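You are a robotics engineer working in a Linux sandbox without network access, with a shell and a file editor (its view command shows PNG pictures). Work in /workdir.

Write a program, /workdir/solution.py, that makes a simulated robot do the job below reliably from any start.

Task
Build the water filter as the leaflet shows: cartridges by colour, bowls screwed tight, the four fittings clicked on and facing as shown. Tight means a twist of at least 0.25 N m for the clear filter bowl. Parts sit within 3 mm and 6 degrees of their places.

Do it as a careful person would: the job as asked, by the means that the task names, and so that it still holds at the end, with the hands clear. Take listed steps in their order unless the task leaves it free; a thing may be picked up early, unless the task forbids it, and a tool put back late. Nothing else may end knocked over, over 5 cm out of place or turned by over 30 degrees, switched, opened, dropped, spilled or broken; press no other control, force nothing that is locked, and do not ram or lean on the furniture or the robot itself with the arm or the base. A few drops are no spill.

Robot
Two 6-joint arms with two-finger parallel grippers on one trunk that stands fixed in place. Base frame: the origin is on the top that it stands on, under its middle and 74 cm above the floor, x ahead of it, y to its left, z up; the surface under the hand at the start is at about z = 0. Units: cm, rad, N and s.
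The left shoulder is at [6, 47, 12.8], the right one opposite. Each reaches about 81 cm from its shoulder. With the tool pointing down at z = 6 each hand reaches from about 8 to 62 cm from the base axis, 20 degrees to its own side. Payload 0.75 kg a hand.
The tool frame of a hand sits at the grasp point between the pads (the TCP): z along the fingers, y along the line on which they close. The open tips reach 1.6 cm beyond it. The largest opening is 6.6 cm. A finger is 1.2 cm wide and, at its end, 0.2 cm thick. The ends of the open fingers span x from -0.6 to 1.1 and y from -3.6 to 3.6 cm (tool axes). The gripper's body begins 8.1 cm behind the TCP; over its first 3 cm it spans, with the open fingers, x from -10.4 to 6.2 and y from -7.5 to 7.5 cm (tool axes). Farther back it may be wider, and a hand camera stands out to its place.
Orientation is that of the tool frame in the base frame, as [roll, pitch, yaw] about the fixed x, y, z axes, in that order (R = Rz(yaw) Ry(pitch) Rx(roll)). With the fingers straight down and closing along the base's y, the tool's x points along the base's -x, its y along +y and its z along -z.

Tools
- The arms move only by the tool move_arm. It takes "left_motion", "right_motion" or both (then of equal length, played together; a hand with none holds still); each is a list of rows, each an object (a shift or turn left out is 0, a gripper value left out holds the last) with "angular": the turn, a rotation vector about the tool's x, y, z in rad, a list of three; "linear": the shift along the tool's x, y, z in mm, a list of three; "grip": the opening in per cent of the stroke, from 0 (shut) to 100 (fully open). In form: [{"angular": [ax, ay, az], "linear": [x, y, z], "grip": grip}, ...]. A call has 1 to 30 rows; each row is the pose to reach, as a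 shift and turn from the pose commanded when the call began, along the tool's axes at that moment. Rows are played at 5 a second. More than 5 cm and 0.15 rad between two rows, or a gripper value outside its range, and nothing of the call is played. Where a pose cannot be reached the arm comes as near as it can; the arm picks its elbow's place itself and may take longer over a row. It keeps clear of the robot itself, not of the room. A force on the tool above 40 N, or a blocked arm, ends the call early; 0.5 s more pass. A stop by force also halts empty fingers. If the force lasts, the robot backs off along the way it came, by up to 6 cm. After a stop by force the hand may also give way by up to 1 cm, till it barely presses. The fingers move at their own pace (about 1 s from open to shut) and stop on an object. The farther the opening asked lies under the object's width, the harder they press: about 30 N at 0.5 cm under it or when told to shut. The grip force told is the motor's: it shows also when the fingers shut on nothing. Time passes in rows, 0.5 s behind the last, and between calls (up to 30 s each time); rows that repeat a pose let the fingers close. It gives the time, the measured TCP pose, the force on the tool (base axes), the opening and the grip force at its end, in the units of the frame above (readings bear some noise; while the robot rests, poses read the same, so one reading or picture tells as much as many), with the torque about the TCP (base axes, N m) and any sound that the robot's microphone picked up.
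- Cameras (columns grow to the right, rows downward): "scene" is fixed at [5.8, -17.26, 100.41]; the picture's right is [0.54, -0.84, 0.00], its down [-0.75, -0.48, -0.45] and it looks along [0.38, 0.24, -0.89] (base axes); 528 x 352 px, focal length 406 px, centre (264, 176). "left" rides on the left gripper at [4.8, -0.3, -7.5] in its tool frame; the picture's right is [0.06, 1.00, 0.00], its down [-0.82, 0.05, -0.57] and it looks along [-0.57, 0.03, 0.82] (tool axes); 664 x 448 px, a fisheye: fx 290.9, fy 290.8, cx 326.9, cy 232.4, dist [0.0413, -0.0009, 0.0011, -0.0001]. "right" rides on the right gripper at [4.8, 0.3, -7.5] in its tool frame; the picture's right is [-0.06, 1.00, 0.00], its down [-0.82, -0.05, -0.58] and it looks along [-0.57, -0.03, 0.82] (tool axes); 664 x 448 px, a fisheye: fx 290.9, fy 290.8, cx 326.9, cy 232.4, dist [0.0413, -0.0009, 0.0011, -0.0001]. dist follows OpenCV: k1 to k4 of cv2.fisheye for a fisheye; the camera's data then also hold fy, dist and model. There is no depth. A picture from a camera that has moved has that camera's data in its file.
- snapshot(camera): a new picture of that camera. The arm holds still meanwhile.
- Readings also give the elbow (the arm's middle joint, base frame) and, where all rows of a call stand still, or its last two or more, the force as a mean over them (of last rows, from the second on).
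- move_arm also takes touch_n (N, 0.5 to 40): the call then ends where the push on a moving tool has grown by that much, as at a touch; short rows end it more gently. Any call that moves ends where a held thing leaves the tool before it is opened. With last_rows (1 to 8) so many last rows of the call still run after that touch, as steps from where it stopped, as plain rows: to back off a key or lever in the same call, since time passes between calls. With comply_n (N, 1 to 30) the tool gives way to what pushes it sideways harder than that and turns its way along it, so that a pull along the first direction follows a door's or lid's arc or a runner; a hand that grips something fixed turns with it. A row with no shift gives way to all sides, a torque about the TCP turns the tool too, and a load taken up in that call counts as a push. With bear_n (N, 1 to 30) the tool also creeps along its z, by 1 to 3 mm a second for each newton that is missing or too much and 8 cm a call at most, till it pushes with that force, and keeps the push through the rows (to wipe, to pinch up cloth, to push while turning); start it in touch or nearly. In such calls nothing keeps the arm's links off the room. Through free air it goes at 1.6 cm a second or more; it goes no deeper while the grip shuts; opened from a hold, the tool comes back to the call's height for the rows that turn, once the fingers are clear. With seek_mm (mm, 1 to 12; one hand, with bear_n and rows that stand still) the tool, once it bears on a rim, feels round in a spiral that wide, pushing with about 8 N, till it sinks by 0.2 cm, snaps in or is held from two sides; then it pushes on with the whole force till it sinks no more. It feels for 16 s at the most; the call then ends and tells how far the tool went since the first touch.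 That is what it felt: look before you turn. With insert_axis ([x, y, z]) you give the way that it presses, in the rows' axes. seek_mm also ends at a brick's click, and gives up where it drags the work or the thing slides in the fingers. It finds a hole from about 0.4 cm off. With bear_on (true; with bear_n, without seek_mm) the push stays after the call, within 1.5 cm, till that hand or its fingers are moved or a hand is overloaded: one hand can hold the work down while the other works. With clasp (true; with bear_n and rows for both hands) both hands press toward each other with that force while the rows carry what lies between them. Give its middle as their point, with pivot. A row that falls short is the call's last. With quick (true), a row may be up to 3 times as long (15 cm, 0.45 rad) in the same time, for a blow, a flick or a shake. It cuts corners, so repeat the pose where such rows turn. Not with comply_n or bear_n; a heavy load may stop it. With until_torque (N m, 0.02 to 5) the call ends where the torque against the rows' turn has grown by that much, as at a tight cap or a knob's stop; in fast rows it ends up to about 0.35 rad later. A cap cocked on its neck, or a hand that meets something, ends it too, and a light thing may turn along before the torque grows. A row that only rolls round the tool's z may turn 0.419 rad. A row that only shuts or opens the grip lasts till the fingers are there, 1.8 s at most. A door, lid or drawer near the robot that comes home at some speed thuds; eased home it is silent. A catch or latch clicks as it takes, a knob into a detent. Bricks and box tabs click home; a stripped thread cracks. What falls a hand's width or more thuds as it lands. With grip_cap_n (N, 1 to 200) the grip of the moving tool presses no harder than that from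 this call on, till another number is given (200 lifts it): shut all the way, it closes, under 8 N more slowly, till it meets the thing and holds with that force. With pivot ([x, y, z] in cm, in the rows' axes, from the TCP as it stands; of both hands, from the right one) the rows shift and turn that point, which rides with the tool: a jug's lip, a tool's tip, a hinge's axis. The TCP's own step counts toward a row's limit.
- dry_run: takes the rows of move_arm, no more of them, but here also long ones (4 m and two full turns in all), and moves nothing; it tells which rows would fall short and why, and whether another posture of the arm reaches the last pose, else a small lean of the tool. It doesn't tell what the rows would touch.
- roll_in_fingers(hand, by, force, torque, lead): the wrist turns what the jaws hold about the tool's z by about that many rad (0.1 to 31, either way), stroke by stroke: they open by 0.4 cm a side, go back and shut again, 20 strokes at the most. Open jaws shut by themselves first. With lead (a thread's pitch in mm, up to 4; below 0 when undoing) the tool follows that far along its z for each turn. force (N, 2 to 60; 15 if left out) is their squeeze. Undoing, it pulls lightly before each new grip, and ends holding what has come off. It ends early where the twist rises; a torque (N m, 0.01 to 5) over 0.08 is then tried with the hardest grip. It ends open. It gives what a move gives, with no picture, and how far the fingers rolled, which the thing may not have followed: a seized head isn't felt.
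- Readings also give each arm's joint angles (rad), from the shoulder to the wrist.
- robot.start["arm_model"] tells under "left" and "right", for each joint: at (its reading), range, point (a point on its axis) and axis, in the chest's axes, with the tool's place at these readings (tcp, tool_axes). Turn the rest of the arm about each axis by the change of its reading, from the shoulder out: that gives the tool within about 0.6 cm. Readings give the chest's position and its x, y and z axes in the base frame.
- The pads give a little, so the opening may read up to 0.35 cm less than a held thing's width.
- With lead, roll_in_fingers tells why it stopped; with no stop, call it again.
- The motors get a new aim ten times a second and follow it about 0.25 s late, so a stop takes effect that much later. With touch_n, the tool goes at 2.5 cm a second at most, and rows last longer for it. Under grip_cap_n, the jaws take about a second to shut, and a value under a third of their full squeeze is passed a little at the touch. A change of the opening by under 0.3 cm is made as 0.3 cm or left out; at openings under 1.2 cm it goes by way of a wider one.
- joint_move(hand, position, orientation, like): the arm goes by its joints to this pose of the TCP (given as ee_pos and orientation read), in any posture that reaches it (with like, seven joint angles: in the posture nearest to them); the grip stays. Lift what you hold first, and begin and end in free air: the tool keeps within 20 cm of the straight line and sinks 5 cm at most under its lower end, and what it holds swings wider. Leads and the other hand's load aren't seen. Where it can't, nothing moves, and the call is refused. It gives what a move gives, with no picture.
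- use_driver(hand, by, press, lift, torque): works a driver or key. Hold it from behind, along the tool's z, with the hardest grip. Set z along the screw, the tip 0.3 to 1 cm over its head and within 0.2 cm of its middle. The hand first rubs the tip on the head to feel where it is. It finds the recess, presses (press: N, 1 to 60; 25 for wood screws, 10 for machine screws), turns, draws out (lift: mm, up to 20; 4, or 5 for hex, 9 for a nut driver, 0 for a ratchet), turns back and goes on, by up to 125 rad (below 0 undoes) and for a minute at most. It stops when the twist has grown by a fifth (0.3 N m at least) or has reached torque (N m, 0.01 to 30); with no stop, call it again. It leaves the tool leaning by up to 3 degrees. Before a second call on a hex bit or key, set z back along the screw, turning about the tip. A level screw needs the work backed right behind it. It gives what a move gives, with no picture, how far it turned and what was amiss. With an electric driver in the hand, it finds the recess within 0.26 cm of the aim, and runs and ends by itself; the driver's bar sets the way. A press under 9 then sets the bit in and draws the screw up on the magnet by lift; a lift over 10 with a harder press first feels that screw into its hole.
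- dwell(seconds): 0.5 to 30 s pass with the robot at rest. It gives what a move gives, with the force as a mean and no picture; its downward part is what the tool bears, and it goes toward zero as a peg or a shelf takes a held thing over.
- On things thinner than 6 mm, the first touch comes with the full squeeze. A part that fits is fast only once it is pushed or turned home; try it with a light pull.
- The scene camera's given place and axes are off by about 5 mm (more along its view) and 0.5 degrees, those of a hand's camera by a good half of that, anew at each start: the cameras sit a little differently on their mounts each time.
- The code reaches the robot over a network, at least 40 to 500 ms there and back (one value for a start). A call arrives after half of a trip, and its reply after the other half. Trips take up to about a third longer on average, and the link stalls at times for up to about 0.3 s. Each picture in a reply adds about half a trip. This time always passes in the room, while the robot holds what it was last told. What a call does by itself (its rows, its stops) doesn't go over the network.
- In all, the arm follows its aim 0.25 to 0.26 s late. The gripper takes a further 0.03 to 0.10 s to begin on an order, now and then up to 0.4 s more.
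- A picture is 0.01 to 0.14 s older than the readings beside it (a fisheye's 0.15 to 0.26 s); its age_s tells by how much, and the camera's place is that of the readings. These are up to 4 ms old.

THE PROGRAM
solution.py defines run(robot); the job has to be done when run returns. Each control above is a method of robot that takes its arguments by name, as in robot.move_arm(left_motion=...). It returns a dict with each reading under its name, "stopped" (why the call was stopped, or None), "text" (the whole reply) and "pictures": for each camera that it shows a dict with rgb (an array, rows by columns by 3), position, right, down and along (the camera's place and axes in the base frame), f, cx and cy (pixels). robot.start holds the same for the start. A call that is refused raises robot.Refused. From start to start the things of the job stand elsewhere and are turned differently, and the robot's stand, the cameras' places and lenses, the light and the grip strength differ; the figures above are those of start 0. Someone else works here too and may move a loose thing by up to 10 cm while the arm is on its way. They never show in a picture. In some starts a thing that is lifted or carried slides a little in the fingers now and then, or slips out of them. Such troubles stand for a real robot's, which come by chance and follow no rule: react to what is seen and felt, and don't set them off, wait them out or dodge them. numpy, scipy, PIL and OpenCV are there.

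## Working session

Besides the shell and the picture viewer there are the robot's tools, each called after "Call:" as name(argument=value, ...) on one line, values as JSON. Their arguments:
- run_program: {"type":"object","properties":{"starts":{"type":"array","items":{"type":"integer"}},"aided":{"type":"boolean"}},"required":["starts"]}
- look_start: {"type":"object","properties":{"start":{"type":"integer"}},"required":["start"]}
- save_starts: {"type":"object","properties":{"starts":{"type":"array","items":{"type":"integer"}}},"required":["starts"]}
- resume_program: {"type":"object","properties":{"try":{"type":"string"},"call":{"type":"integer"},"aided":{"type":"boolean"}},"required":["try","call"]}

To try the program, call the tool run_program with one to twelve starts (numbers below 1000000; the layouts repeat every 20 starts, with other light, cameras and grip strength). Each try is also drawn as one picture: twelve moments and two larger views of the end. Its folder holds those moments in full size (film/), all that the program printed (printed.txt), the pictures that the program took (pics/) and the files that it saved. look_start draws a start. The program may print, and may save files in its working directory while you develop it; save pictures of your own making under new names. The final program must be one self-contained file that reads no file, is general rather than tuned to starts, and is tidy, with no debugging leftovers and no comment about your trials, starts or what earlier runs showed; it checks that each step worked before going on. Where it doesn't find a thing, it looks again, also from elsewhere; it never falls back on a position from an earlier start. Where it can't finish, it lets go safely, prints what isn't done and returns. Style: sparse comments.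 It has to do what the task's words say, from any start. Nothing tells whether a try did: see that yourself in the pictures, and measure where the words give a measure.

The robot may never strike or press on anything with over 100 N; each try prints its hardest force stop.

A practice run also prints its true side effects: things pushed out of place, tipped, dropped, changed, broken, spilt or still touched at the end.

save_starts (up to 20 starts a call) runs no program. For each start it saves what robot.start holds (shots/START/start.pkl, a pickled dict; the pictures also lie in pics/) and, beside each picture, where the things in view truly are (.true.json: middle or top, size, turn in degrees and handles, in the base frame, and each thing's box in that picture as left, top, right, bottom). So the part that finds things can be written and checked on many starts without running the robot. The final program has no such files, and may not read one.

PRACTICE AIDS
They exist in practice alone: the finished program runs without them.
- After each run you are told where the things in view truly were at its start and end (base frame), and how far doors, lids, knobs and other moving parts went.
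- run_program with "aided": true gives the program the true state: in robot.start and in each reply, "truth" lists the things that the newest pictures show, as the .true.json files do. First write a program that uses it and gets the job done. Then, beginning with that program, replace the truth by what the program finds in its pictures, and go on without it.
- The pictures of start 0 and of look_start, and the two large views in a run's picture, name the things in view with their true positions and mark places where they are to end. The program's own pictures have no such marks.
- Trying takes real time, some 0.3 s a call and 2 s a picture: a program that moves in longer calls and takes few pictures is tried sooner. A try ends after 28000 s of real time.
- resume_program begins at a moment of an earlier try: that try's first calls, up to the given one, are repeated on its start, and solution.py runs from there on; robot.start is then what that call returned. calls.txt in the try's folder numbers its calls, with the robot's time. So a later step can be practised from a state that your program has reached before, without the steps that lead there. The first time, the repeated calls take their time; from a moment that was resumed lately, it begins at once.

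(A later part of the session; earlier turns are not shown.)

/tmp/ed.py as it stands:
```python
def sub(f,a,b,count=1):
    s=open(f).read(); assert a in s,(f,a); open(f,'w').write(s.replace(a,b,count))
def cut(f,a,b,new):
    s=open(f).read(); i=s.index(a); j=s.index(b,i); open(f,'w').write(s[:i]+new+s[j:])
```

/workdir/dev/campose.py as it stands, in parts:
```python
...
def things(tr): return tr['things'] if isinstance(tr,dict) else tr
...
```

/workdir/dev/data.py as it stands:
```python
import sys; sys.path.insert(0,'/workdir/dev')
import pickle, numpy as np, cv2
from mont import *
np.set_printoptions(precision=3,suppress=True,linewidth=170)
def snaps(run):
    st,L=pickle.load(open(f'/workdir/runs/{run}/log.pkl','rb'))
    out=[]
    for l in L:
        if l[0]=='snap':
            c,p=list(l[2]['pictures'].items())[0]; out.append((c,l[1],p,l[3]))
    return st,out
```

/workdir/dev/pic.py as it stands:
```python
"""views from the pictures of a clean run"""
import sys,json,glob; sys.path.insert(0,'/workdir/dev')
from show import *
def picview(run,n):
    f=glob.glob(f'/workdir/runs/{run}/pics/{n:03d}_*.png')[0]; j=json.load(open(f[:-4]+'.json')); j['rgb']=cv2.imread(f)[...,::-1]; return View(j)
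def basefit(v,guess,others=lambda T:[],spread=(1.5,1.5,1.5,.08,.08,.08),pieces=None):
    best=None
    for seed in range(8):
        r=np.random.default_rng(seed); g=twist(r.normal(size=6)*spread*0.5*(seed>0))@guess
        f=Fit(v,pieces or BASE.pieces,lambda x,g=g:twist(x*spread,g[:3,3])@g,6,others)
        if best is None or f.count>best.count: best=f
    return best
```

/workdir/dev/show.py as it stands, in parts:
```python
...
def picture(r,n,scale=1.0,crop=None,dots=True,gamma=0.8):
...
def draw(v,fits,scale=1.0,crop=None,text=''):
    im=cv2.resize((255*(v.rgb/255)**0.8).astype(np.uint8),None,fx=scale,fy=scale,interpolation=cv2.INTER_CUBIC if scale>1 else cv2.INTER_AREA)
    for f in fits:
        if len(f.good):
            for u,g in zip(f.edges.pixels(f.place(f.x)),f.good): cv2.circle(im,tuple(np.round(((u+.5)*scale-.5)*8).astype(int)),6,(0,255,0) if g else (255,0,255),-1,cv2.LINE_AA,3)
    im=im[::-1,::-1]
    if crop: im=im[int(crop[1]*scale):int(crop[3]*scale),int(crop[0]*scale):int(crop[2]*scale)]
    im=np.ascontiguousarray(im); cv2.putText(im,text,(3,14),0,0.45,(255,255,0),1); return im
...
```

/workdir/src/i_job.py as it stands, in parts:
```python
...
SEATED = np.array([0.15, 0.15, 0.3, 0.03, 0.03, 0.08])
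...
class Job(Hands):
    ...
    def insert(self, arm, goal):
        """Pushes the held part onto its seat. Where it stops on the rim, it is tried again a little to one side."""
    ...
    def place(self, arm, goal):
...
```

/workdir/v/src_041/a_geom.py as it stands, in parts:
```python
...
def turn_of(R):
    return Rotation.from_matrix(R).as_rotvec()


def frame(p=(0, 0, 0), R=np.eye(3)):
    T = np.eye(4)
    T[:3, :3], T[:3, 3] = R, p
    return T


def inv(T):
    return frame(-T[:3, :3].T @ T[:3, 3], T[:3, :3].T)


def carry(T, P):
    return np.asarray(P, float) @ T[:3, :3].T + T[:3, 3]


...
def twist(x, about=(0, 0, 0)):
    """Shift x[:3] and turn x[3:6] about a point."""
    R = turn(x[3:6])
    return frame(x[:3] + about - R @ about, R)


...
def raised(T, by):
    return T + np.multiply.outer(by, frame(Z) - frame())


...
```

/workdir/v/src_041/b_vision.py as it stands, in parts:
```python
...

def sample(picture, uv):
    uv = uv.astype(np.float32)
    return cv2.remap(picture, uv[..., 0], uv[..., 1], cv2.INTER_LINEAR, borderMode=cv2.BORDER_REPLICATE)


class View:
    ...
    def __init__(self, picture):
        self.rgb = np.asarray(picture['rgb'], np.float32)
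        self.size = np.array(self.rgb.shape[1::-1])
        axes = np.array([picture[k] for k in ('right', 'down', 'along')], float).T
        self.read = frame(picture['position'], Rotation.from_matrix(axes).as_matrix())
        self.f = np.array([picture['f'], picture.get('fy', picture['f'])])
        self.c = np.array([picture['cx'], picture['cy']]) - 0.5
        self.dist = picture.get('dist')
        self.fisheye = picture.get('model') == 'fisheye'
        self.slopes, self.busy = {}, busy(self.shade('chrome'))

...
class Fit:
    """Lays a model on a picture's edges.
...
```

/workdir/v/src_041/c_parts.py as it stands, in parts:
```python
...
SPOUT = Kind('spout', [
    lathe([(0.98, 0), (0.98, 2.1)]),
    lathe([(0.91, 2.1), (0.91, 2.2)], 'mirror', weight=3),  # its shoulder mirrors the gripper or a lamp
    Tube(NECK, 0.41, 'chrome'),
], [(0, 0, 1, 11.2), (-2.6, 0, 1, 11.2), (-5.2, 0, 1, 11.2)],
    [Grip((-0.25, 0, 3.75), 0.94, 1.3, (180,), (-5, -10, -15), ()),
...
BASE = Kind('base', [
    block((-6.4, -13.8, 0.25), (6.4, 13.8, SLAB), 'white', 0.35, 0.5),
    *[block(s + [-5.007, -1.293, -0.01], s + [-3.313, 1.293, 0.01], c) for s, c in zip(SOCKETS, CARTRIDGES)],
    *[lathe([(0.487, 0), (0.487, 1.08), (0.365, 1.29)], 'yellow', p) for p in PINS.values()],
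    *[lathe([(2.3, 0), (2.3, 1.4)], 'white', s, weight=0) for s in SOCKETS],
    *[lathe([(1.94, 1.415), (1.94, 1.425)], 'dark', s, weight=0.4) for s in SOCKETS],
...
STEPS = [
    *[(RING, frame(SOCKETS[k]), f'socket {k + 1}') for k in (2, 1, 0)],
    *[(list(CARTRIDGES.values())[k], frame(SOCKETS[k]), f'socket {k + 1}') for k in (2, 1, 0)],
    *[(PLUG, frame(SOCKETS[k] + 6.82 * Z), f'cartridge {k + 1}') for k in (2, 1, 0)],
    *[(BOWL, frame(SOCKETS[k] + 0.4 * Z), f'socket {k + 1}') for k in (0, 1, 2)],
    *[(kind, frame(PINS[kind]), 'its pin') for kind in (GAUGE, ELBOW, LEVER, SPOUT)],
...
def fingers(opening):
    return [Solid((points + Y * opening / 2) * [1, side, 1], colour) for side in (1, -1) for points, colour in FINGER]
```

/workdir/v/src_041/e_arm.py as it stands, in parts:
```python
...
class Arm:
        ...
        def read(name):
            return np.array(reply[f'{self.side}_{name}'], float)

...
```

```bash
cd /workdir; python3 - <<'E'
exec(open('/tmp/ed.py').read())
sub('src/b_vision.py','''def sample(picture, uv):''','''def balanced(rgb):
    """Takes the warm or cold cast out of a picture, going by the greys that lie between the wood and the blue things."""
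    patches = cv2.blur(rgb, (4, 4))[::4, ::4].reshape(-1, 3)
    r, _, b = patches[(patches.min(1) > 20) & (patches.max(1) < 240)].T
    gain = (np.percentile(b / r, 70) if len(r) else 1) ** np.float32([0.5, 0, -0.5])
    return np.minimum(rgb * gain, 255 * gain.min(), dtype=np.float32)


def sample(picture, uv):''')
sub('src/b_vision.py',"self.rgb = np.asarray(picture['rgb'], np.float32)","self.rgb = balanced(np.asarray(picture['rgb'], np.float32))")
E
cat dev/show.py; ls runs | grep -E '^(031|040|038)'; for d in runs/040_*; do echo $d; grep -E "REVIEW spout|PLACE spout" $d/log.txt | cut -c1-220; done
```

```text
import sys; sys.path.insert(0,'/workdir/dev')
from vis import *
import os
exec(open('/workdir/dev/harness.py').read().split('_look = Arm.look')[0])
def rundir(r): return sorted(glob.glob(f'/workdir/runs/{int(r):03d}_*'))[0] if str(r).isdigit() else '/workdir/runs/'+r
def load(r,n):
    d=pickle.load(open(f'{rundir(r)}/view_{n:04d}.pkl','rb')); job=restore(None,d['state']); v=View.__new__(View); vars(v).update(d['view'])
    v.rgb=v.rgb.astype(np.float32); v.slopes={}; v.busy=busy(v.shade('chrome')); v.arm=getattr(job,d['side']); v.fingers=fingers(v.arm.opening); v.truth=d['truth']
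    return job,v
def numbers(r): return [int(f[-8:-4]) for f in sorted(glob.glob(f'{rundir(r)}/view_*.pkl'))]
def picture(r,n,scale=1.0,crop=None,dots=True,gamma=0.8):
    d=pickle.load(open(f'{rundir(r)}/view_{n:04d}.pkl','rb')); im=(255*(d['view']['rgb']/255)**gamma).astype(np.uint8)
    im=cv2.resize(im,None,fx=scale,fy=scale,interpolation=cv2.INTER_CUBIC if scale>1 else cv2.INTER_AREA); f=f'{rundir(r)}/fits_{n:04d}.pkl'
    if dots and os.path.exists(f):
        for name,uv,good in pickle.load(open(f,'rb')):
            for u,g in zip(uv,good): cv2.circle(im,tuple(np.round(((u+.5)*scale-.5)*8).astype(int)),6,(0,255,0) if g else (255,0,255),-1,cv2.LINE_AA,3)
    im=im[::-1,::-1]
    if crop: im=im[int(crop[1]*scale):int(crop[3]*scale),int(crop[0]*scale):int(crop[2]*scale)]
    im=np.ascontiguousarray(im); cv2.putText(im,str(n),(3,14),0,0.5,(255,255,0),1); return im
def draw(v,fits,scale=1.0,crop=None,text=''):
    im=cv2.resize((255*(v.rgb/255)**0.8).astype(np.uint8),None,fx=scale,fy=scale,interpolation=cv2.INTER_CUBIC if scale>1 else cv2.INTER_AREA)
    for f in fits:
        if len(f.good):
            for u,g in zip(f.edges.pixels(f.place(f.x)),f.good): cv2.circle(im,tuple(np.round(((u+.5)*scale-.5)*8).astype(int)),6,(0,255,0) if g else (255,0,255),-1,cv2.LINE_AA,3)
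    im=im[::-1,::-1]
    if crop: im=im[int(crop[1]*scale):int(crop[3]*scale),int(crop[0]*scale):int(crop[2]*scale)]
    im=np.ascontiguousarray(im); cv2.putText(im,text,(3,14),0,0.45,(255,255,0),1); return im
if __name__=='__main__':
    import argparse
    p=argparse.ArgumentParser(); p.add_argument('run'); p.add_argument('n',nargs='*',type=int); p.add_argument('-s',type=float,default=0.8); p.add_argument('-c',type=int,default=3); p.add_argument('--crop',type=int,nargs=4); p.add_argument('-p',action='store_true'); p.add_argument('-o',default='a')
    a=p.parse_args(); N=numbers(a.run)
    ns=[n if n in N else min(N,key=lambda m:abs(m-n)) for n in a.n] or N
    mont([picture(a.run,n,a.s,a.crop,not a.p) for n in ns],f'/workdir/v/{a.o}.png',cols=min(a.c,len(ns)))
031_start10
031_start11
031_start12
031_start13
031_start14
031_start15
031_start16
031_start17
031_start18
031_start19
031_start8
031_start9
038_start0
038_start1
038_start10
038_start11
038_start12
038_start2
038_start3
038_start4
038_start5
038_start6
038_start7
038_start8
040_start0
040_start1
040_start11
040_start19
040_start2
040_start3
040_start4
040_start5
040_start6
040_start7
040_start9
runs/040_start0
148 PLACE spout[ 31.33 -24.34   1.3 ]t6h-1 right [ -4.41 -11.6    2.6 ]t0h0
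175 REVIEW spout [-0.21 -0.05  0.27] tilt 0.9 yaw -0.8 truth None base [39.89 -2.63  1.22] [('water filter base', [40.4, -2.5, 3.3], -89.0, 0)]
187 REVIEW spout [0.1  0.03 0.03] tilt 0.7 yaw -1.6 truth None base [39.89 -2.64  1.23] [('water filter base', [40.4, -2.5, 3.3], -89.0, 0)]
runs/040_start1
145 PLACE spout[ 25.24 -23.45   1.31]t6h-4 right [ -4.41 -11.6    2.6 ]t0h0
176 REVIEW spout [-0.28 -0.05  0.17] tilt 1.2 yaw -0.9 truth None base [35.17 -2.37 -2.59] [('water filter base', [34.7, -2.5, 3.3], -93.0, 0)]
191 REVIEW spout [ 0.03 -0.06  0.1 ] tilt 0.1 yaw -1.3 truth None base [35.17 -2.36 -2.57] [('water filter base', [34.7, -2.5, 3.3], -93.0, 0)]
runs/040_start11
runs/040_start19
runs/040_start2
177 PLACE spout[ 31.49 -22.48   1.31]t6h-0 right [ -4.41 -11.6    2.6 ]t0h0
244 REVIEW spout [-0.28 -0.03  0.03] tilt 1.3 yaw 2.0 truth None base [39.79 -0.68  1.74] [('water filter base', [39.8, -0.5, 3.3], -88.0, 0)]
256 REVIEW spout [0.12 0.02 0.1 ] tilt 0.7 yaw 1.4 truth None base [39.8  -0.68  1.75] [('water filter base', [39.8, -0.5, 3.3], -88.0, 0)]
runs/040_start3
145 PLACE spout[ 25.66 -25.27   1.32]t6h-2 right [ -4.41 -11.6    2.6 ]t0h0
166 REVIEW spout [-0.22 -0.05  0.27] tilt 0.9 yaw 0.2 truth None base [34.73 -3.79 -0.39] [('water filter base', [34.3, -3.6, 3.3], -90.0, 0)]
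178 REVIEW spout [0.11 0.06 0.16] tilt 1.0 yaw 1.2 truth None base [34.73 -3.79 -0.39] [('water filter base', [34.3, -3.6, 3.3], -90.0, 0)]
runs/040_start4
151 PLACE spout[ 29.68 -21.29   1.26]t6h-4 right [ -4.41 -11.6    2.6 ]t0h0
177 PLACE spout[ 32.8  -15.04   1.86]t92h-96 right [ -4.41 -11.6    2.6 ]t0h-90
220 PLACE spout[ 34.7  -11.69   4.23]t5h-86 right [ -4.41 -11.6    2.6 ]t0h0
243 REVIEW spout [-0.25  0.    0.24] tilt 1.2 yaw -0.5 truth None base [39.57 -0.19 -2.41] [('water filter base', [39.9, 0.3, 3.3], -92.0, 0)]
255 REVIEW spout [0.1  0.04 0.11] tilt 0.8 yaw -0.7 truth None base [39.57 -0.19 -2.4 ] [('water filter base', [39.9, 0.3, 3.3], -92.0, 0)]
runs/040_start5
148 PLACE spout[ 27.2  -25.43   1.28]t6h-0 right [ -4.41 -11.6    2.6 ]t0h0
201 PLACE spout[ 31.86 -22.3    1.9 ]t92h40 right [ -4.41 -11.6    2.6 ]t0h120
224 REVIEW spout [-0.15  0.01  0.46] tilt 2.1 yaw -0.9 truth None base [35.66 -3.72  1.1 ] [('water filter base', [35.8, -3.5, 3.3], -89.0, 0)]
253 PLACE spout[ 31.6  -15.28   4.08]t6h126 right [ -4.41 -11.6    2.6 ]t0h0
274 REVIEW spout [-0.15 -0.02  0.37] tilt 0.5 yaw 1.0 truth None base [35.83 -3.7   1.53] [('water filter base', [36.0, -3.4, 3.3], -88.0, 0)]
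286 REVIEW spout [0.11 0.   0.11] tilt 0.7 yaw 1.3 truth None base [35.82 -3.69  1.6 ] [('water filter base', [36.0, -3.4, 3.3], -88.0, 0)]
runs/040_start6
145 PLACE spout[ 31.05 -21.47   1.23]t6h-3 right [ -4.41 -11.6    2.6 ]t0h0
190 PLACE spout[ 36.08 -18.21   1.94]t92h44 right [ -4.41 -11.6    2.6 ]t0h120
212 REVIEW spout [-0.07 -0.23  0.2 ] tilt 3.1 yaw 0.1 truth None base [40.49 -0.08 -0.98] [('water filter base', [39.9, -0.3, 3.3], -91.0, 0)]
233 PLACE spout[ 35.75 -11.6    3.62]t6h129 right [ -4.41 -11.6    2.6 ]t0h0
259 REVIEW spout [-0.23 -0.01  0.35] tilt 0.8 yaw -2.5 truth None base [40.46 -0.11 -0.97] [('water filter base', [39.9, -0.3, 3.3], -91.0, 0)]
274 REVIEW spout [ 0.05 -0.02  0.19] tilt 0.4 yaw -2.7 truth None base [40.46 -0.12 -0.96] [('water filter base', [39.9, -0.3, 3.3], -91.0, 0)]
runs/040_start7
147 PLACE spout[ 26.73 -24.96   1.31]t6h0 right [ -4.41 -11.6    2.6 ]t0h0
194 PLACE spout[ 31.29 -21.45   2.07]t92h49 right [ -4.41 -11.6    2.6 ]t0h120
217 REVIEW spout [-0.18  0.01 -0.03] tilt 1.3 yaw 1.4 truth None base [35.01 -3.17  1.7 ] [('water filter base', [34.7, -3.5, 3.3], -88.0, 0)]
230 PLACE spout[ 31.42 -15.11   3.65]t2h126 right [ -4.41 -11.6    2.6 ]t0h0
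253 REVIEW spout [-0.29 -0.06  0.1 ] tilt 1.4 yaw 1.6 truth None base [35.03 -3.19  1.73] [('water filter base', [34.8, -3.4, 3.3], -88.0, 0)]
265 REVIEW spout [0.13 0.09 0.2 ] tilt 1.0 yaw 4.0 truth None base [35.03 -3.18  1.73] [('water filter base', [34.8, -3.5, 3.3], -88.0, 0)]
runs/040_start9
```

```bash
cd /workdir; cat dev/final.py; python3 dev/final.py 041; python3 dev/final.py 039; ls runs/041_start32; 
```

```text
"""final.py RUN: end errors of the fittings from the logs' truth, with the program's own last review"""
import sys,glob,re,numpy as np
for r in sys.argv[1:]:
  for d in sorted(glob.glob(f'/workdir/runs/{int(r):03d}_*'),key=lambda s:int(s.split('start')[1])):
    L=open(d+'/log.txt').read().split('\n'); T=[l for l in L if l.startswith('TRUTH')]
    if not T: continue
    T=eval(T[-1][6:]); b=next((t for t in T if 'base' in t[0]),None)
    if not b: continue
    out=[]
    for name,z in (('gauge',6.3),('elbow',5.2),('lever',5.1),('spout',9.2)):
        t=next((t for t in T if name in t[0]),None); rev=[re.search(r'yaw (\S+)',l).group(1) for l in L if 'REVIEW' in l and name in l.split('[')[0]]
        out.append(f'{name} '+(f'{(t[2]-b[2]+180)%360-180:+.0f} dz{t[1][2]-z:+.1f}' if t else '?')+' ('+' '.join(rev)+')')
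    print(d.split('/')[-1],' | '.join(out))
calls.txt
film
film.png
pics
printed.txt
solution.pyTraceback (most recent call last):
  File "/workdir/dev/final.py", line 5, in <module>
    L=open(d+'/log.txt').read().split('\n'); T=[l for l in L if l.startswith('TRUTH')]
      ~~~~^^^^^^^^^^^^^^
FileNotFoundError: [Errno 2] No such file or directory: '/workdir/runs/041_start32/log.txt'
Traceback (most recent call last):
  File "/workdir/dev/final.py", line 5, in <module>
    L=open(d+'/log.txt').read().split('\n'); T=[l for l in L if l.startswith('TRUTH')]
      ~~~~^^^^^^^^^^^^^^
FileNotFoundError: [Errno 2] No such file or directory: '/workdir/runs/039_start20/log.txt'
```

```bash
cd /workdir; sed -n '/PLACE spout/,$p' runs/040_start0/log.txt | cut -c1-230 | grep -v "fit .* base\|snapshot" | head -120
```

```text
148 PLACE spout[ 31.33 -24.34   1.3 ]t6h-1 right [ -4.41 -11.6    2.6 ]t0h0
  # 149 [4.8s 379] move_arm 10  [30.78, -23.45, 20.06] F [1.9, 1.1, 0.0] T [-0.16, 0.09, -0.01] o 0.87 30.0  
  # 150 [6.8s 383] move_arm 16  [35.04, -13.58, 11.98] F [-2.3, -2.5, -3.4] T [0.14, -0.15, 0.02] o 0.87 30.1  
150 travel (right [ 34.78 -14.36  11.72]t175h-179) -> None
150 offset (right [ -4.41 -11.6    2.6 ]t0h0) -> [-0.09  0.08  4.24]
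  # 151 [2.5s 385] move_arm 4  [35.05, -13.57, 12.0] F [-3.7, -4.9, -4.4] T [0.29, -0.24, 0.02] o 0.87 29.9  
      fit 152 spout 0.52 48 |x|=0.6 [ 0.11 -0.57  0.17  0.08 -0.   -0.03]
      fit 152 spout 0.52 45 |x|=0.5 [-0.04 -0.03  0.48  0.03 -0.02  0.01]
   held [ 35.67 -14.1    7.87]t0h1 hold [ 0.63 -0.03  4.  ] lean 4.9 truth None
  # 153 [2.4s 387] joint_move 0 {'hand': 'right'} [35.06, -13.69, 11.98] F [7.7, 10.4, -0.4] T [-0.21, 0.22, -0.04] o 0.87 29.7  
  # 154 [1.5s 388] joint_move 0 {'hand': 'right'} [35.05, -13.75, 12.07] F [-2.8, -4.0, -4.6] T [0.19, -0.17, 0.03] o 0.87 29.9  
154 settle ([ 34.76 -14.38  11.73]t175h-179 0.10 [ 0.63 -0.03  4.  ]) -> True
  # 155 [4.6s 390] move_arm 6  [35.11, -13.67, 11.23] F [1.9, 0.7, -1.2] T [0.05, -0.06, -0.02] o 0.87 30.2  
155 offset (right [ -4.41 -11.6    2.6 ]t0h0) -> [0.01 0.03 3.48]
  # 156 [6.5s 392] move_arm 5  [35.24, -13.56, 11.23] F [3.2, 5.5, 8.7] T [-0.33, 0.15, -0.07] o 0.87 29.9  
156 offset (right [ -4.41 -11.6    2.6 ]t0h0) -> [0.17 0.16 3.48]
156 offset (right [ -4.41 -11.6    2.6 ]t0h0) -> [0.17 0.16 3.48]
156 offset (right [ -4.41 -11.6    2.6 ]t0h0) -> [-0.52  0.24  1.34]
  # 157 [6.8s 395] move_arm 8  [35.31, -13.6, 14.06] F [-2.1, -2.1, -2.7] T [0.18, -0.14, 0.0] o 0.87 30.0  
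      fit 158 spout 0.88 69 |x|=2.5 [ 0.61  2.35  0.04 -0.61  0.02 -0.01]
   held [ 35.42 -14.11   7.81]t1h1 hold [-0.11  0.01  6.06] lean 4.9 truth None
  # 159 [2.3s 397] joint_move 0 {'hand': 'right'} [35.65, -13.62, 14.04] F [-7.8, -8.7, -3.3] T [0.31, -0.2, -0.03] o 0.87 30.1  
  # 160 [1.9s 398] joint_move 0 {'hand': 'right'} [35.66, -13.63, 14.08] F [-0.5, 0.3, -1.5] T [-0.05, 0.02, -0.05] o 0.87 30.1  
160 settle ([ 35.32 -14.34  13.85]t175h-179 0.10 [-0.11  0.01  6.06]) -> True
  # 161 [3.4s 400] move_arm 5  [35.66, -13.75, 13.28] F [-0.9, -1.8, -2.2] T [0.07, -0.06, 0.01] o 0.87 30.0  
161 offset (right [ -4.41 -11.6    2.6 ]t0h0) -> [-0.01 -0.09  3.41]
  # 162 [3.2s 402] move_arm 5  [35.66, -13.63, 12.61] F [-0.7, -0.1, -3.2] T [0.2, -0.2, -0.01] o 0.87 29.6  
162 offset (right [ -4.41 -11.6    2.6 ]t0h0) -> [-0.02  0.05  2.73]
  # 163 [3.2s 404] move_arm 5  [35.66, -13.67, 11.92] F [-3.0, -3.1, -2.8] T [0.08, -0.12, 0.04] o 0.87 30.2  
163 offset (right [ -4.41 -11.6    2.6 ]t0h0) -> [-0.02 -0.02  2.05]
  # 164 [2.7s 405] move_arm 5  [35.76, -13.6, 11.36] F [0.1, 0.2, -1.7] T [0.04, -0.08, 0.02] o 0.87 29.9  
164 offset (right [ -4.41 -11.6    2.6 ]t0h0) -> [0.08 0.03 1.49]
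164 offset (right [ -4.41 -11.6    2.6 ]t0h0) -> [0.08 0.03 1.49]
  # 165 [2.3s 407] move_arm 4  [35.78, -13.53, 12.05] F [1.6, 1.6, -1.3] T [0.08, -0.08, 0.01] o 0.87 30.2  
165 sound (right [ -4.41 -11.6    2.6 ]t0h0) -> None
      fit 166 spout 0.77 60 |x|=0.1 [-0.01 -0.06 -0.06  0.01  0.   -0.  ]
   held [ 35.8  -14.12   5.79]t0h1 hold [-0.12  0.01  6.06] lean 4.9 truth None
166 offset (right [ -4.41 -11.6    2.6 ]t0h0) -> [0.08 0.22 2.19]
  # 167 [2.8s 409] joint_move 0 {'hand': 'right'} [35.73, -13.66, 11.99] F [9.0, 10.3, 1.1] T [-0.21, 0.25, -0.02] o 0.87 29.9  
  # 168 [1.6s 410] joint_move 0 {'hand': 'right'} [35.7, -13.65, 12.0] F [-3.3, -3.3, -3.6] T [0.17, -0.16, -0.01] o 0.87 30.2  
168 settle ([ 35.32 -14.35  11.64]t175h-179 0.05 [-0.12  0.01  6.06]) -> True
168 align (right [ -4.41 -11.6    2.6 ]t0h0 2.00 0.05) -> None
  # 169 [6.6s 412] move_arm 7  [35.74, -13.73, 10.84] F [3.8, 2.8, 1.6] T [-0.35, 0.08, -0.03] o 0.87 29.8  
169 offset (right [ -4.41 -11.6    2.6 ]t0h0) -> [ 0.07 -0.07  0.96]
      fit 170 spout 0.81 63 |x|=0.1 [ 0.05  0.07 -0.1  -0.02  0.   -0.  ]
   held [ 35.79 -14.31   4.57]t0h1 hold [-0.11  0.01  6.05] lean 4.9 truth None
170 offset (right [ -4.41 -11.6    2.6 ]t0h0) -> [0.07 0.02 0.97]
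  # 171 [17.1s 417] move_arm 13  [35.74, -13.68, 10.02] F [-1.3, -2.1, 0.3] T [0.05, -0.06, -0.01] o 0.87 30.4  
171 press ([ 35.31 -14.34   9.71]t175h-179 3) -> True
      fit 172 spout 0.85 69 |x|=0.2 [ 0.1   0.12  0.04 -0.04 -0.   -0.  ]
   held [ 35.81 -14.28   3.75]t0h1 hold [-0.08  0.02  6.05] lean 4.9 truth None
172 offset (right [ -4.41 -11.6    2.6 ]t0h0) -> [0.09 0.05 0.15]
172 offset (right [ -4.41 -11.6    2.6 ]t0h0) -> [0.09 0.05 0.15]
172 insert (right [ -4.41 -11.6    2.6 ]t0h0) -> None
  # 173 [6.1s 419] move_arm 3 {'grip_cap_n': 200} [35.75, -13.67, 10.04] F [-0.1, -0.1, -1.7] T [-0.02, 0.01, 0.0] o 2.46 0.0  
173 release (right) -> spout[ 35.81 -14.28   3.75]t0h1
  # 174 [2.9s 423] move_arm 15  [35.76, -13.71, 17.86] F [2.1, 3.1, 1.0] T [-0.13, 0.08, 0.03] o 2.46 0.1  
      fit 175 spout 0.71 99 |x|=1.4 [-0.83 -0.38  0.98  0.21  0.47 -0.17]
175 REVIEW spout [-0.21 -0.05  0.27] tilt 0.9 yaw -0.8 truth None base [39.89 -2.63  1.22] [('water filter base', [40.4, -2.5, 3.3], -89.0, 0)]
175 advance (spout[ 35.52 -14.38   3.87]t1h0 [ -4.41 -11.6    2.6 ]t0h-0) -> False
  # 176 [1.5s 426] move_arm 4  [35.55, -13.7, 17.96] F [0.2, -0.7, -0.4] T [-0.1, 0.09, 0.0] o 2.76 0.1  
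176 travel (right [ 35.15 -14.33  17.69]t175h-180) -> None
177 settle ([ 35.14 -14.33  17.69]t175h-180 0.15 [0.45 0.   1.51]) -> True
  # 178 [3.8s 431] move_arm 18  [35.57, -13.67, 8.55] F [1.7, 2.5, 0.2] T [-0.1, -0.01, 0.03] o 2.76 0.1  
  # 180 [1.1s 433] joint_move 0 {'hand': 'right'} [35.51, -13.64, 8.19] F [1.8, 1.8, 3.3] T [-0.21, 0.28, 0.0] o 2.76 0.1  
  # 181 [0.9s 434] joint_move 0 {'hand': 'right'} [35.5, -13.64, 8.16] F [0.5, 0.5, -1.3] T [0.05, -0.04, 0.0] o 2.76 0.1  
181 settle ([ 35.15 -14.34   7.92]t175h-180 0.06 [0.45 0.   1.51]) -> True
181 touch (spout[ 35.52 -14.38   3.87]t1h0 [ -4.41 -11.6    5.  ] 2.70 -0.01) -> (right fn)
  # 182 [8.7s 437] move_arm 3 {'grip_cap_n': 1} [35.53, -13.66, 8.19] F [-0.2, 0.5, 0.8] T [0.11, -0.12, 0.04] o 0.97 3.2  
  # 183 [8.5s 439] move_arm 4  [35.53, -13.67, 8.18] F [0.5, 1.5, -0.6] T [-0.11, 0.08, 0.0] o 0.97 3.2  
  # 184 [20.1s 442] move_arm 13  [35.66, -13.74, 7.53] F [1.1, 0.3, -1.4] T [0.27, -0.12, 0.01] o 0.99 2.4  heard: snap
184 press ([ 35.15 -14.35   7.37]t175h-179 14) -> True
  # 185 [6.5s 445] move_arm 3 {'grip_cap_n': 200} [35.58, -13.68, 7.55] F [-0.1, 1.2, -2.1] T [0.07, -0.08, 0.06] o 2.78 0.0  
  # 186 [4.4s 449] move_arm 20  [35.56, -13.83, 18.05] F [-0.6, -0.9, -1.5] T [-0.02, -0.05, 0.04] o 2.78 0.0  
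      fit 187 spout 0.67 93 |x|=0.7 [ 0.39  0.21  0.05  0.37 -0.2  -0.34]
187 REVIEW spout [0.1  0.03 0.03] tilt 0.7 yaw -1.6 truth None base [39.89 -2.64  1.23] [('water filter base', [40.4, -2.5, 3.3], -89.0, 0)]
187 push_home (spout[ 35.83 -14.3    3.63]t1h-0 [ -4.41 -11.6    2.6 ]t0h-0) -> None
187 advance (spout[ 35.83 -14.3    3.63]t1h-0 [ -4.41 -11.6    2.6 ]t0h-0) -> False
187 advance (spout[ 35.83 -14.3    3.63]t1h-0 [ -4.41 -11.6    2.6 ]t0h-0) -> True
CHECKPOINT end 187 clock 449.4
187 free_hands () -> None
  # 188 [2.1s 452] move_arm 4  [35.54, -13.71, 18.64] F [3.8, 3.0, 0.5] T [0.16, -0.06, 0.06] o 2.78 0.1  
  # 189 [6.0s 459] move_arm 30  [25.72, -34.23, 25.28] F [5.9, 5.3, 3.2] T [0.12, -0.31, 0.0] o 2.78 0.1  
  # 190 [2.1s 461] move_arm 8  [24.42, -35.53, 25.13] F [3.2, 2.0, 0.8] T [0.08, -0.09, 0.03] o 2.78 0.1  
190 travel (right [ 24. -36.  25.]t180h20) -> None
TRUTH [('water filter base', [40.4, -2.5, 3.3], -89.0, 0), ('red seal ring', [26.7, 30.7, 2.0], -89.0, 0), ('yellow filter cartridge', [43.3, 23.6, 4.9], -89.0, 0), ('blue end plug', [35.2, 30.9, 2.3], -89.0, 0), ('red seal ring',
calls 191 pics 50 real 1092
```

```bash
cd /workdir; tail -45 runs/041_start32/calls.txt | cut -c1-260; ls runs/041_start32/pics | tail -14; cat runs/041_start32/pics/$(ls runs/041_start32/pics | grep json | tail -1); ls runs/041_start32/film; cat dev/vis.py dev/pm.py
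```

```text
774 1418.3 s joint_move
775 1419.1 s joint_move
776 1419.9 s joint_move
777 1420.6 s joint_move
778 1422.2 s move_arm
779 1424.4 s move_arm
780 1424.4 s snapshot
781 1427.5 s move_arm
782 1431.2 s move_arm
783 1432.6 s move_arm
784 1432.7 s snapshot
785 1433.8 s joint_move
786 1434.6 s joint_move
787 1436.2 s move_arm
788 1437.7 s move_arm
789 1439.3 s move_arm
790 1440.9 s move_arm
791 1442.3 s move_arm
792 1442.4 s snapshot
793 1443.5 s joint_move
794 1444.3 s joint_move
795 1446.3 s move_arm
796 1446.3 s snapshot
797 1449.9 s move_arm
798 1450.0 s snapshot
799 1451.7 s move_arm
800 1456.1 s move_arm
801 1456.2 s snapshot
802 1457.9 s move_arm
803 1457.9 s snapshot
804 1462.3 s move_arm
805 1462.4 s snapshot
806 1463.5 s joint_move
807 1464.3 s joint_move
808 1465.1 s joint_move
809 1465.8 s joint_move
810 1468.2 s move_arm
811 1469.6 s move_arm
812 1472.8 s move_arm
813 1474.1 s move_arm
814 1478.5 s move_arm
815 1478.6 s snapshot
816 1480.3 s move_arm
817 1486.9 s move_arm
818 1488.9 s move_arm
848_right.json
848_right.png
852_right.json
852_right.png
854_right.json
854_right.png
857_right.json
857_right.png
859_right.json
859_right.png
861_right.json
861_right.png
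871_right.json
871_right.png
{"position": [35.17, -14.76, 25.94], "right": [0.0447, -0.9985, 0.0327], "down": [-0.8891, -0.0248, 0.4569], "along": [-0.4555, -0.0495, -0.8889], "f": 290.9, "cx": 326.9, "cy": 232.4, "fy": 290.8, "dist": [0.0413, -0.0009, 0.0011, -0.0001], "model": "fisheye", "age_s": 0.241}00_0s.png
01_39s.png
02_82s.png
03_168s.png
04_233s.png
05_331s.png
06_516s.png
07_711s.png
08_931s.png
09_1089s.png
10_1274s.png
11_1489s.png
import sys; sys.path.insert(0,'/workdir/dev')
from data import *
import glob,json,time
for _f in sorted(glob.glob('/workdir/src/*.py')): exec(compile(open(_f).read(),_f,'exec'))
def draw(view,items,scale=2,crop=None,flip=True):
    im=cv2.resize(view.rgb.astype(np.uint8),None,fx=scale,fy=scale,interpolation=cv2.INTER_CUBIC)
    for e in items:
        for i,u in enumerate(e.uv):
            cv2.circle(im,tuple(np.round(((u+.5)*scale-.5)*8).astype(int)),6,(0,255,255),-1,cv2.LINE_AA,3)
            if hasattr(e,'found') and e.sure[i]>0.3: cv2.circle(im,tuple(np.round(((e.found[i]+.5)*scale-.5)*8).astype(int)),5,(255,0,255),-1,cv2.LINE_AA,3)
    if flip: im=im[::-1,::-1]
    if crop: im=im[int(crop[1]*scale):int(crop[3]*scale),int(crop[0]*scale):int(crop[2]*scale)]
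    return np.ascontiguousarray(im)
def toolT(r,n): return frame(r[n+'_ee_pos'],Rotation.from_euler('xyz',r[n+'_orientation']).as_matrix())
def sil(p,eye):
    front=p.planes[:,:3]@eye+p.planes[:,3]>0
    rim=front[p.faces[:,0]]!=front[p.faces[:,1]]
    n=unit(np.cross(p.a[rim]-eye,p.b[rim]-eye)); return n*np.sign(n@(eye-p.centre))[:,None]
def sdist(P,T,rays,index):
    eye=inv(T)[:3,3]; loc=rays@T[:3,:3]; r=np.zeros(len(rays))
    for i in set(index):
        m=index==i
        if isinstance(P[i],Tube):
            a,b=P[i].path[:-1]-eye,P[i].path[1:]-eye; L=loc[m][:,None]
            pa=a-(L*a).sum(2,keepdims=True)*L; pb=b-(L*b).sum(2,keepdims=True)*L; d=pb-pa
            t=np.clip(-(pa*d).sum(2)/((d*d).sum(2)+1e-12),0,1)[...,None]; dist=np.linalg.norm(pa+t*d,axis=2)
            r[m]=291*((dist-P[i].radius)/np.linalg.norm(a,axis=1)).min(1)
        else: r[m]=291*(loc[m]@sil(P[i],eye).T).max(1)
    return r
def bundle(model,D,free,views,Ts,oths,reaches=(14,10,8,6,4,3,2,2),prior=None,fixpose=False):
    D=dict(D); Ts=list(Ts); nf=len(free); D0=dict(D)
    for reach in reaches:
        P=model(D); Pd=[model({**D,k:D[k]+1e-3}) for k in free]
        Js=[];rs=[];ws=[];E=[]
        for j,(v,T,o) in enumerate(zip(views,Ts,oths)):
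            e=Edges(v,P,T,o); e.search(reach); E.append(e)
            if not len(e.P): continue
            rays=v.ray(e.found); r=sdist(P,T,rays,e.index); e.r=r
            J=np.zeros((len(r),nf+6*len(views)))
            for k in range(nf): J[:,k]=(sdist(Pd[k],T,rays,e.index)-r)/1e-3
            if not fixpose:
                for k in range(6): J[:,nf+6*j+k]=(sdist(P,twist(1e-4*np.eye(6)[k])@T,rays,e.index)-r)/1e-4
            Js.append(J);rs.append(r);ws.append(e.sure*e.weight)
        J=np.vstack(Js);r=np.concatenate(rs);w0=np.concatenate(ws); s=np.zeros(J.shape[1])
        for width in np.geomspace(reach,max(0.6,reach/4),6):
            w=w0/(1+((r+J@s)/width)**2)**2
            H=J.T@(J*w[:,None])+np.eye(len(s))*20; s=-np.linalg.solve(H,J.T@(w*r))
        for k,n in enumerate(free): D[n]+=s[k]
        Ts=[twist(s[nf+6*j:nf+6*j+6])@T for j,T in enumerate(Ts)]
    sd=np.sqrt(np.diag(np.linalg.inv(H)))
    print('med',np.median(np.abs(r[w0>0.1])).round(3),' '.join(f'{n}={D[n]:.3f}({sd[k]:.3f})' for k,n in enumerate(free)))
    return D,Ts,E
import sys, glob, cv2, numpy as np
run=sys.argv[1]; ns=[a for a in sys.argv[2:] if a.isdigit()]
s=float(next((a[2:] for a in sys.argv if a.startswith('s=')),0.6)); c=int(next((a[2:] for a in sys.argv if a.startswith('c=')),4))
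ims=[]
for n in ns:
    f=glob.glob(f'runs/{run}/pics/{int(n):03d}_*.png')[0]; im=cv2.resize(cv2.imread(f),(int(664*s),int(448*s)),interpolation=cv2.INTER_AREA)
    cv2.putText(im,n,(4,16),0,0.6,(0,255,255),2); ims.append(im)
while len(ims)%c: ims.append(ims[0]*0)
cv2.imwrite('v/a.png',np.vstack([np.hstack(ims[i:i+c]) for i in range(0,len(ims),c)]))
```

```bash
cd /workdir; python3 - <<'E'
import glob,cv2,numpy as np
ims=[]
for s in (32,33,35,36,37,38):
    F=sorted(glob.glob(f'runs/041_start{s}/pics/*_right.png'),key=lambda f:int(f.split('/')[-1].split('_')[0]))
    for f in (F[-5],F[-4],F[-1]):
        im=cv2.imread(f); im=cv2.resize(im,None,fx=.62,fy=.62,interpolation=cv2.INTER_AREA); cv2.putText(im,f'{s} '+f.split('/')[-1],(4,16),0,.5,(0,255,255),1); ims.append(im)
cv2.imwrite('v/a.png',np.vstack([np.hstack(ims[i:i+3]) for i in range(0,len(ims),3)]))
E
```

```text
(no output)
```

View /workdir/v/a.png

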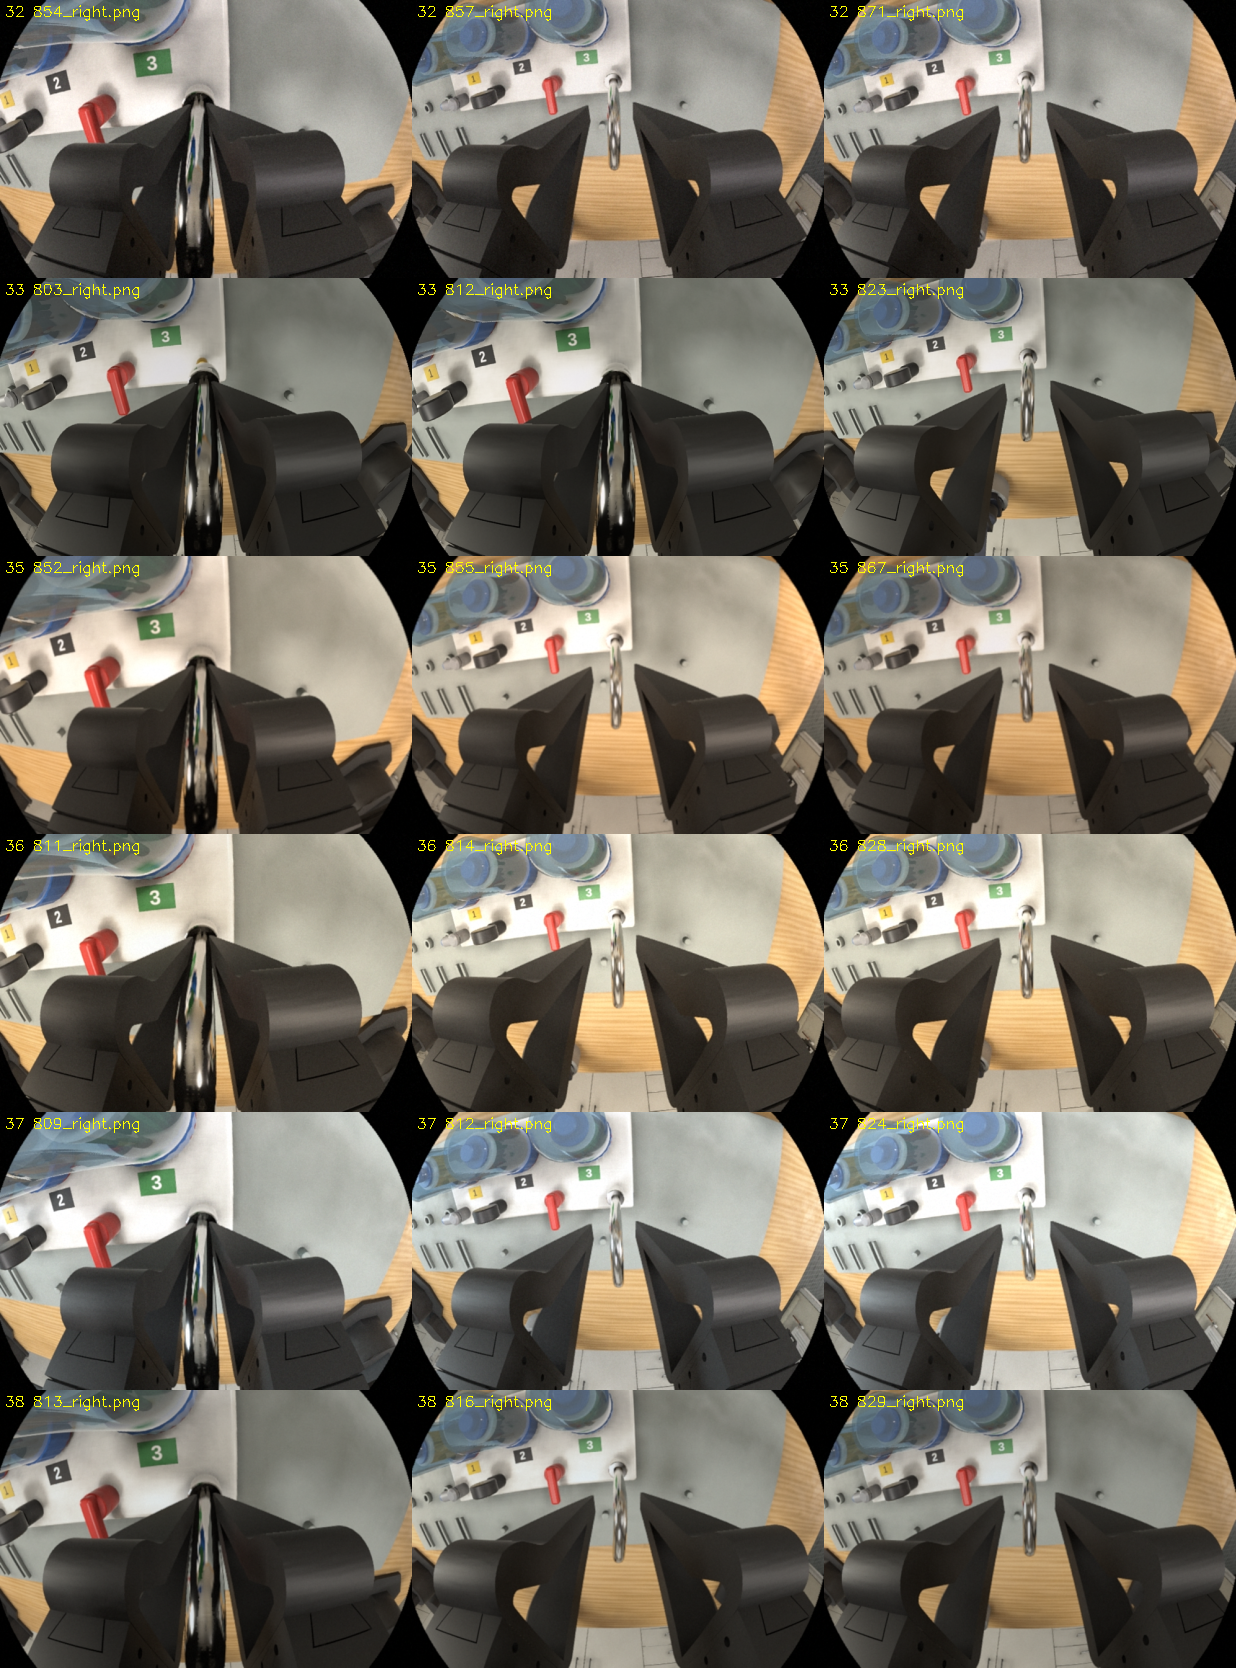

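```bash
cd /workdir; cat > /tmp/sy.py <<'E'
import sys; sys.path.insert(0,'/workdir/dev')
from pic import *
np.set_printoptions(precision=2,suppress=True,linewidth=200)
seat=STEPS[15][1]
marks=list(BASE.pieces)
rest=[(k,s) for k,s,_ in STEPS[9:15]]
ims=[]
for s in (32,33,35,36,37,38,39,41,42,43):
    N=sorted(int(f.split('/')[-1].split('_')[0]) for f in glob.glob(f'/workdir/runs/041_start{s}/pics/*_right.png'))
    out=[]
    for n in (N[-4],N[-1]):
        v=picview(f'041_start{s}',n)
        # camera relative to base, nominal
        hand=seat@SPOUT.grips[0].hand(180,-5); hand=raised(hand,8.0)
        mount=frame((4.8,0.3,-7.5),np.array([[-0.06,1,0],[-0.82,-0.05,-0.58],[-0.57,-0.03,0.82]]).T); mount[:3,:3]=Rotation.from_matrix(mount[:3,:3]).as_matrix()
        guess=inv(hand@mount); fing=(fingers(2.6),inv(mount))
        oth=lambda T:[fing]+[(k.pieces,T@t) for k,t in rest]
        f=basefit(v,guess,oth,(.8,.8,.8,.03,.03,.03)); B=f.place(f.x)
        res=[]
        for spread in (SEATED,np.array([.03,.03,.05,.003,.003,.08])):
            mid=carry(seat,SPOUT.middle)
            g=Fit(v,SPOUT.pieces,lambda x:B@twist(x*spread,mid if spread[0]>.1 else seat[:3,3])@seat,6,lambda T:oth(B)+[(BASE.pieces,B)])
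            off=inv(B@seat)@g.place(g.x); res.append(f'{g.share:.2f} p{off[:3,3]} r{np.degrees(turn_of(off[:3,:3]))}')
        out.append(f'{n} base {f.share:.2f} '+' | '.join(res))
        ims.append(cv2.resize(cv2.cvtColor(draw(v,[f,g],2.0,(200,130,480,400),f'{s} {n}') if 0 else v.rgb.astype(np.uint8),cv2.COLOR_RGB2BGR),None,fx=.5,fy=.5))
    print(s,*out,sep='\n   ',flush=True)
E
timeout 550 python3 /tmp/sy.py
```

```text
32
   857 base 0.87 0.73 p[-0.26 -0.06  0.18] r[ 0.7   1.12 -2.26] | 0.34 p[-0.01 -0.01  0.  ] r[ 0.05 -0.01  0.04]
   871 base 0.87 0.74 p[0.13 0.   0.22] r[ 0.37 -0.34 -5.47] | 0.60 p[ 0.01 -0.03  0.  ] r[ 0.09  0.02 -5.16]
33
   812 base 0.18 0.34 p[-0.58  0.72  0.21] r[4.22 2.32 9.82] | 0.25 p[ 0.   -0.01 -0.01] r[0.07 0.01 9.31]
   823 base 0.87 0.80 p[ 0.09 -0.02  0.27] r[ 0.26 -0.33 -4.93] | 0.77 p[ 0.02 -0.03  0.  ] r[ 0.1   0.03 -4.52]
35
   855 base 0.86 0.72 p[-0.18 -0.    0.19] r[ 0.82  0.67 -2.92] | 0.47 p[-0.01 -0.04  0.  ] r[ 0.19 -0.02 -1.53]
   867 base 0.86 0.69 p[-0.   -0.06  0.17] r[ 0.07  0.05 -2.26] | 0.66 p[-0.   -0.04  0.01] r[ 0.12  0.   -2.02]
36
   814 base 0.87 0.70 p[-0.26 -0.04  0.25] r[ 0.68  1.18 -1.39] | 0.36 p[-0.   -0.04 -0.  ] r[ 0.24 -0.01 -0.13]
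   828 base 0.86 0.68 p[-0.02 -0.05  0.11] r[ 0.3   0.15 -2.52] | 0.66 p[-0.01 -0.05  0.01] r[ 0.22 -0.01 -2.16]
37
   812 base 0.87 0.69 p[-0.18  0.05  0.12] r[ 0.68  0.92 -0.23] | 0.57 p[-0.01 -0.02  0.01] r[ 0.14 -0.01  0.49]
   824 base 0.87 0.72 p[0.11 0.04 0.21] r[ 0.79 -0.25 -0.35] | 0.68 p[ 0.01 -0.03  0.  ] r[0.14 0.01 0.52]
38
   816 base 0.86 0.73 p[-0.23 -0.07  0.23] r[-0.06  0.83 -2.49] | 0.49 p[-0.02 -0.02  0.01] r[ 0.15 -0.02 -2.02]
   829 base 0.86 0.76 p[ 0.01 -0.05  0.3 ] r[ 0.14 -0.05 -3.7 ] | 0.73 p[-0.   -0.03  0.01] r[ 0.15  0.   -3.32]
39
   931 base 0.18 0.27 p[-0.05 -0.18  0.04] r[ 1.77  0.15 -3.46] | 0.15 p[ 0.   -0.01 -0.  ] r[ 0.07 -0.    8.55]
   940 base 0.88 0.82 p[ 0.13 -0.02  0.38] r[ 0.27 -0.59 -2.15] | 0.74 p[ 0.01 -0.03  0.  ] r[ 0.06  0.02 -1.63]
41
   858 base 0.86 0.68 p[-0.31 -0.04  0.1 ] r[0.15 1.58 0.58] | 0.51 p[-0.01 -0.03  0.  ] r[ 0.14 -0.    0.67]
   873 base 0.88 0.62 p[ 0.03 -0.03  0.15] r[0.24 0.07 0.63] | 0.62 p[ 0.01 -0.03  0.  ] r[0.14 0.01 0.96]
42
   891 base 0.86 0.72 p[-0.21 -0.03  0.16] r[ 0.77  0.8  -4.04] | 0.47 p[-0.02 -0.03  0.  ] r[ 0.12 -0.02 -2.14]
   907 base 0.86 0.71 p[ 0.07 -0.05  0.25] r[ 0.12 -0.17 -1.72] | 0.64 p[ 0.01 -0.04  0.  ] r[ 0.13  0.02 -1.48]
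43
   900 base 0.87 0.68 p[-0.15  0.08  0.14] r[ 1.41  0.4  -1.82] | 0.36 p[-0.01 -0.03  0.  ] r[ 0.12 -0.02  0.02]
   912 base 0.88 0.69 p[ 0.01 -0.04  0.17] r[ 0.22  0.05 -1.48] | 0.67 p[ 0.   -0.03  0.  ] r[ 0.15  0.01 -1.18]
```

```bash
cd /workdir; python3 - <<'E'
import glob,cv2,numpy as np
ims=[]
for s in (32,33,35,36,37,38,39,41,42,43):
    F=sorted(glob.glob(f'runs/041_start{s}/pics/*_right.png'),key=lambda f:int(f.split('/')[-1].split('_')[0]))
    f=F[-2] if s in (33,39) else F[-5]
    im=cv2.imread(f)[130:448,255:395]; im=(255*(im/255)**.6).astype(np.uint8); im=cv2.resize(im,None,fx=2,fy=2,interpolation=cv2.INTER_CUBIC); cv2.putText(im,f'{s} '+f.split('/')[-1],(4,16),0,.5,(0,0,255),1); ims.append(im)
cv2.imwrite('v/a.png',np.vstack([np.hstack(ims[i:i+5]) for i in range(0,len(ims),5)]))
E
```

```text
(no output)
```

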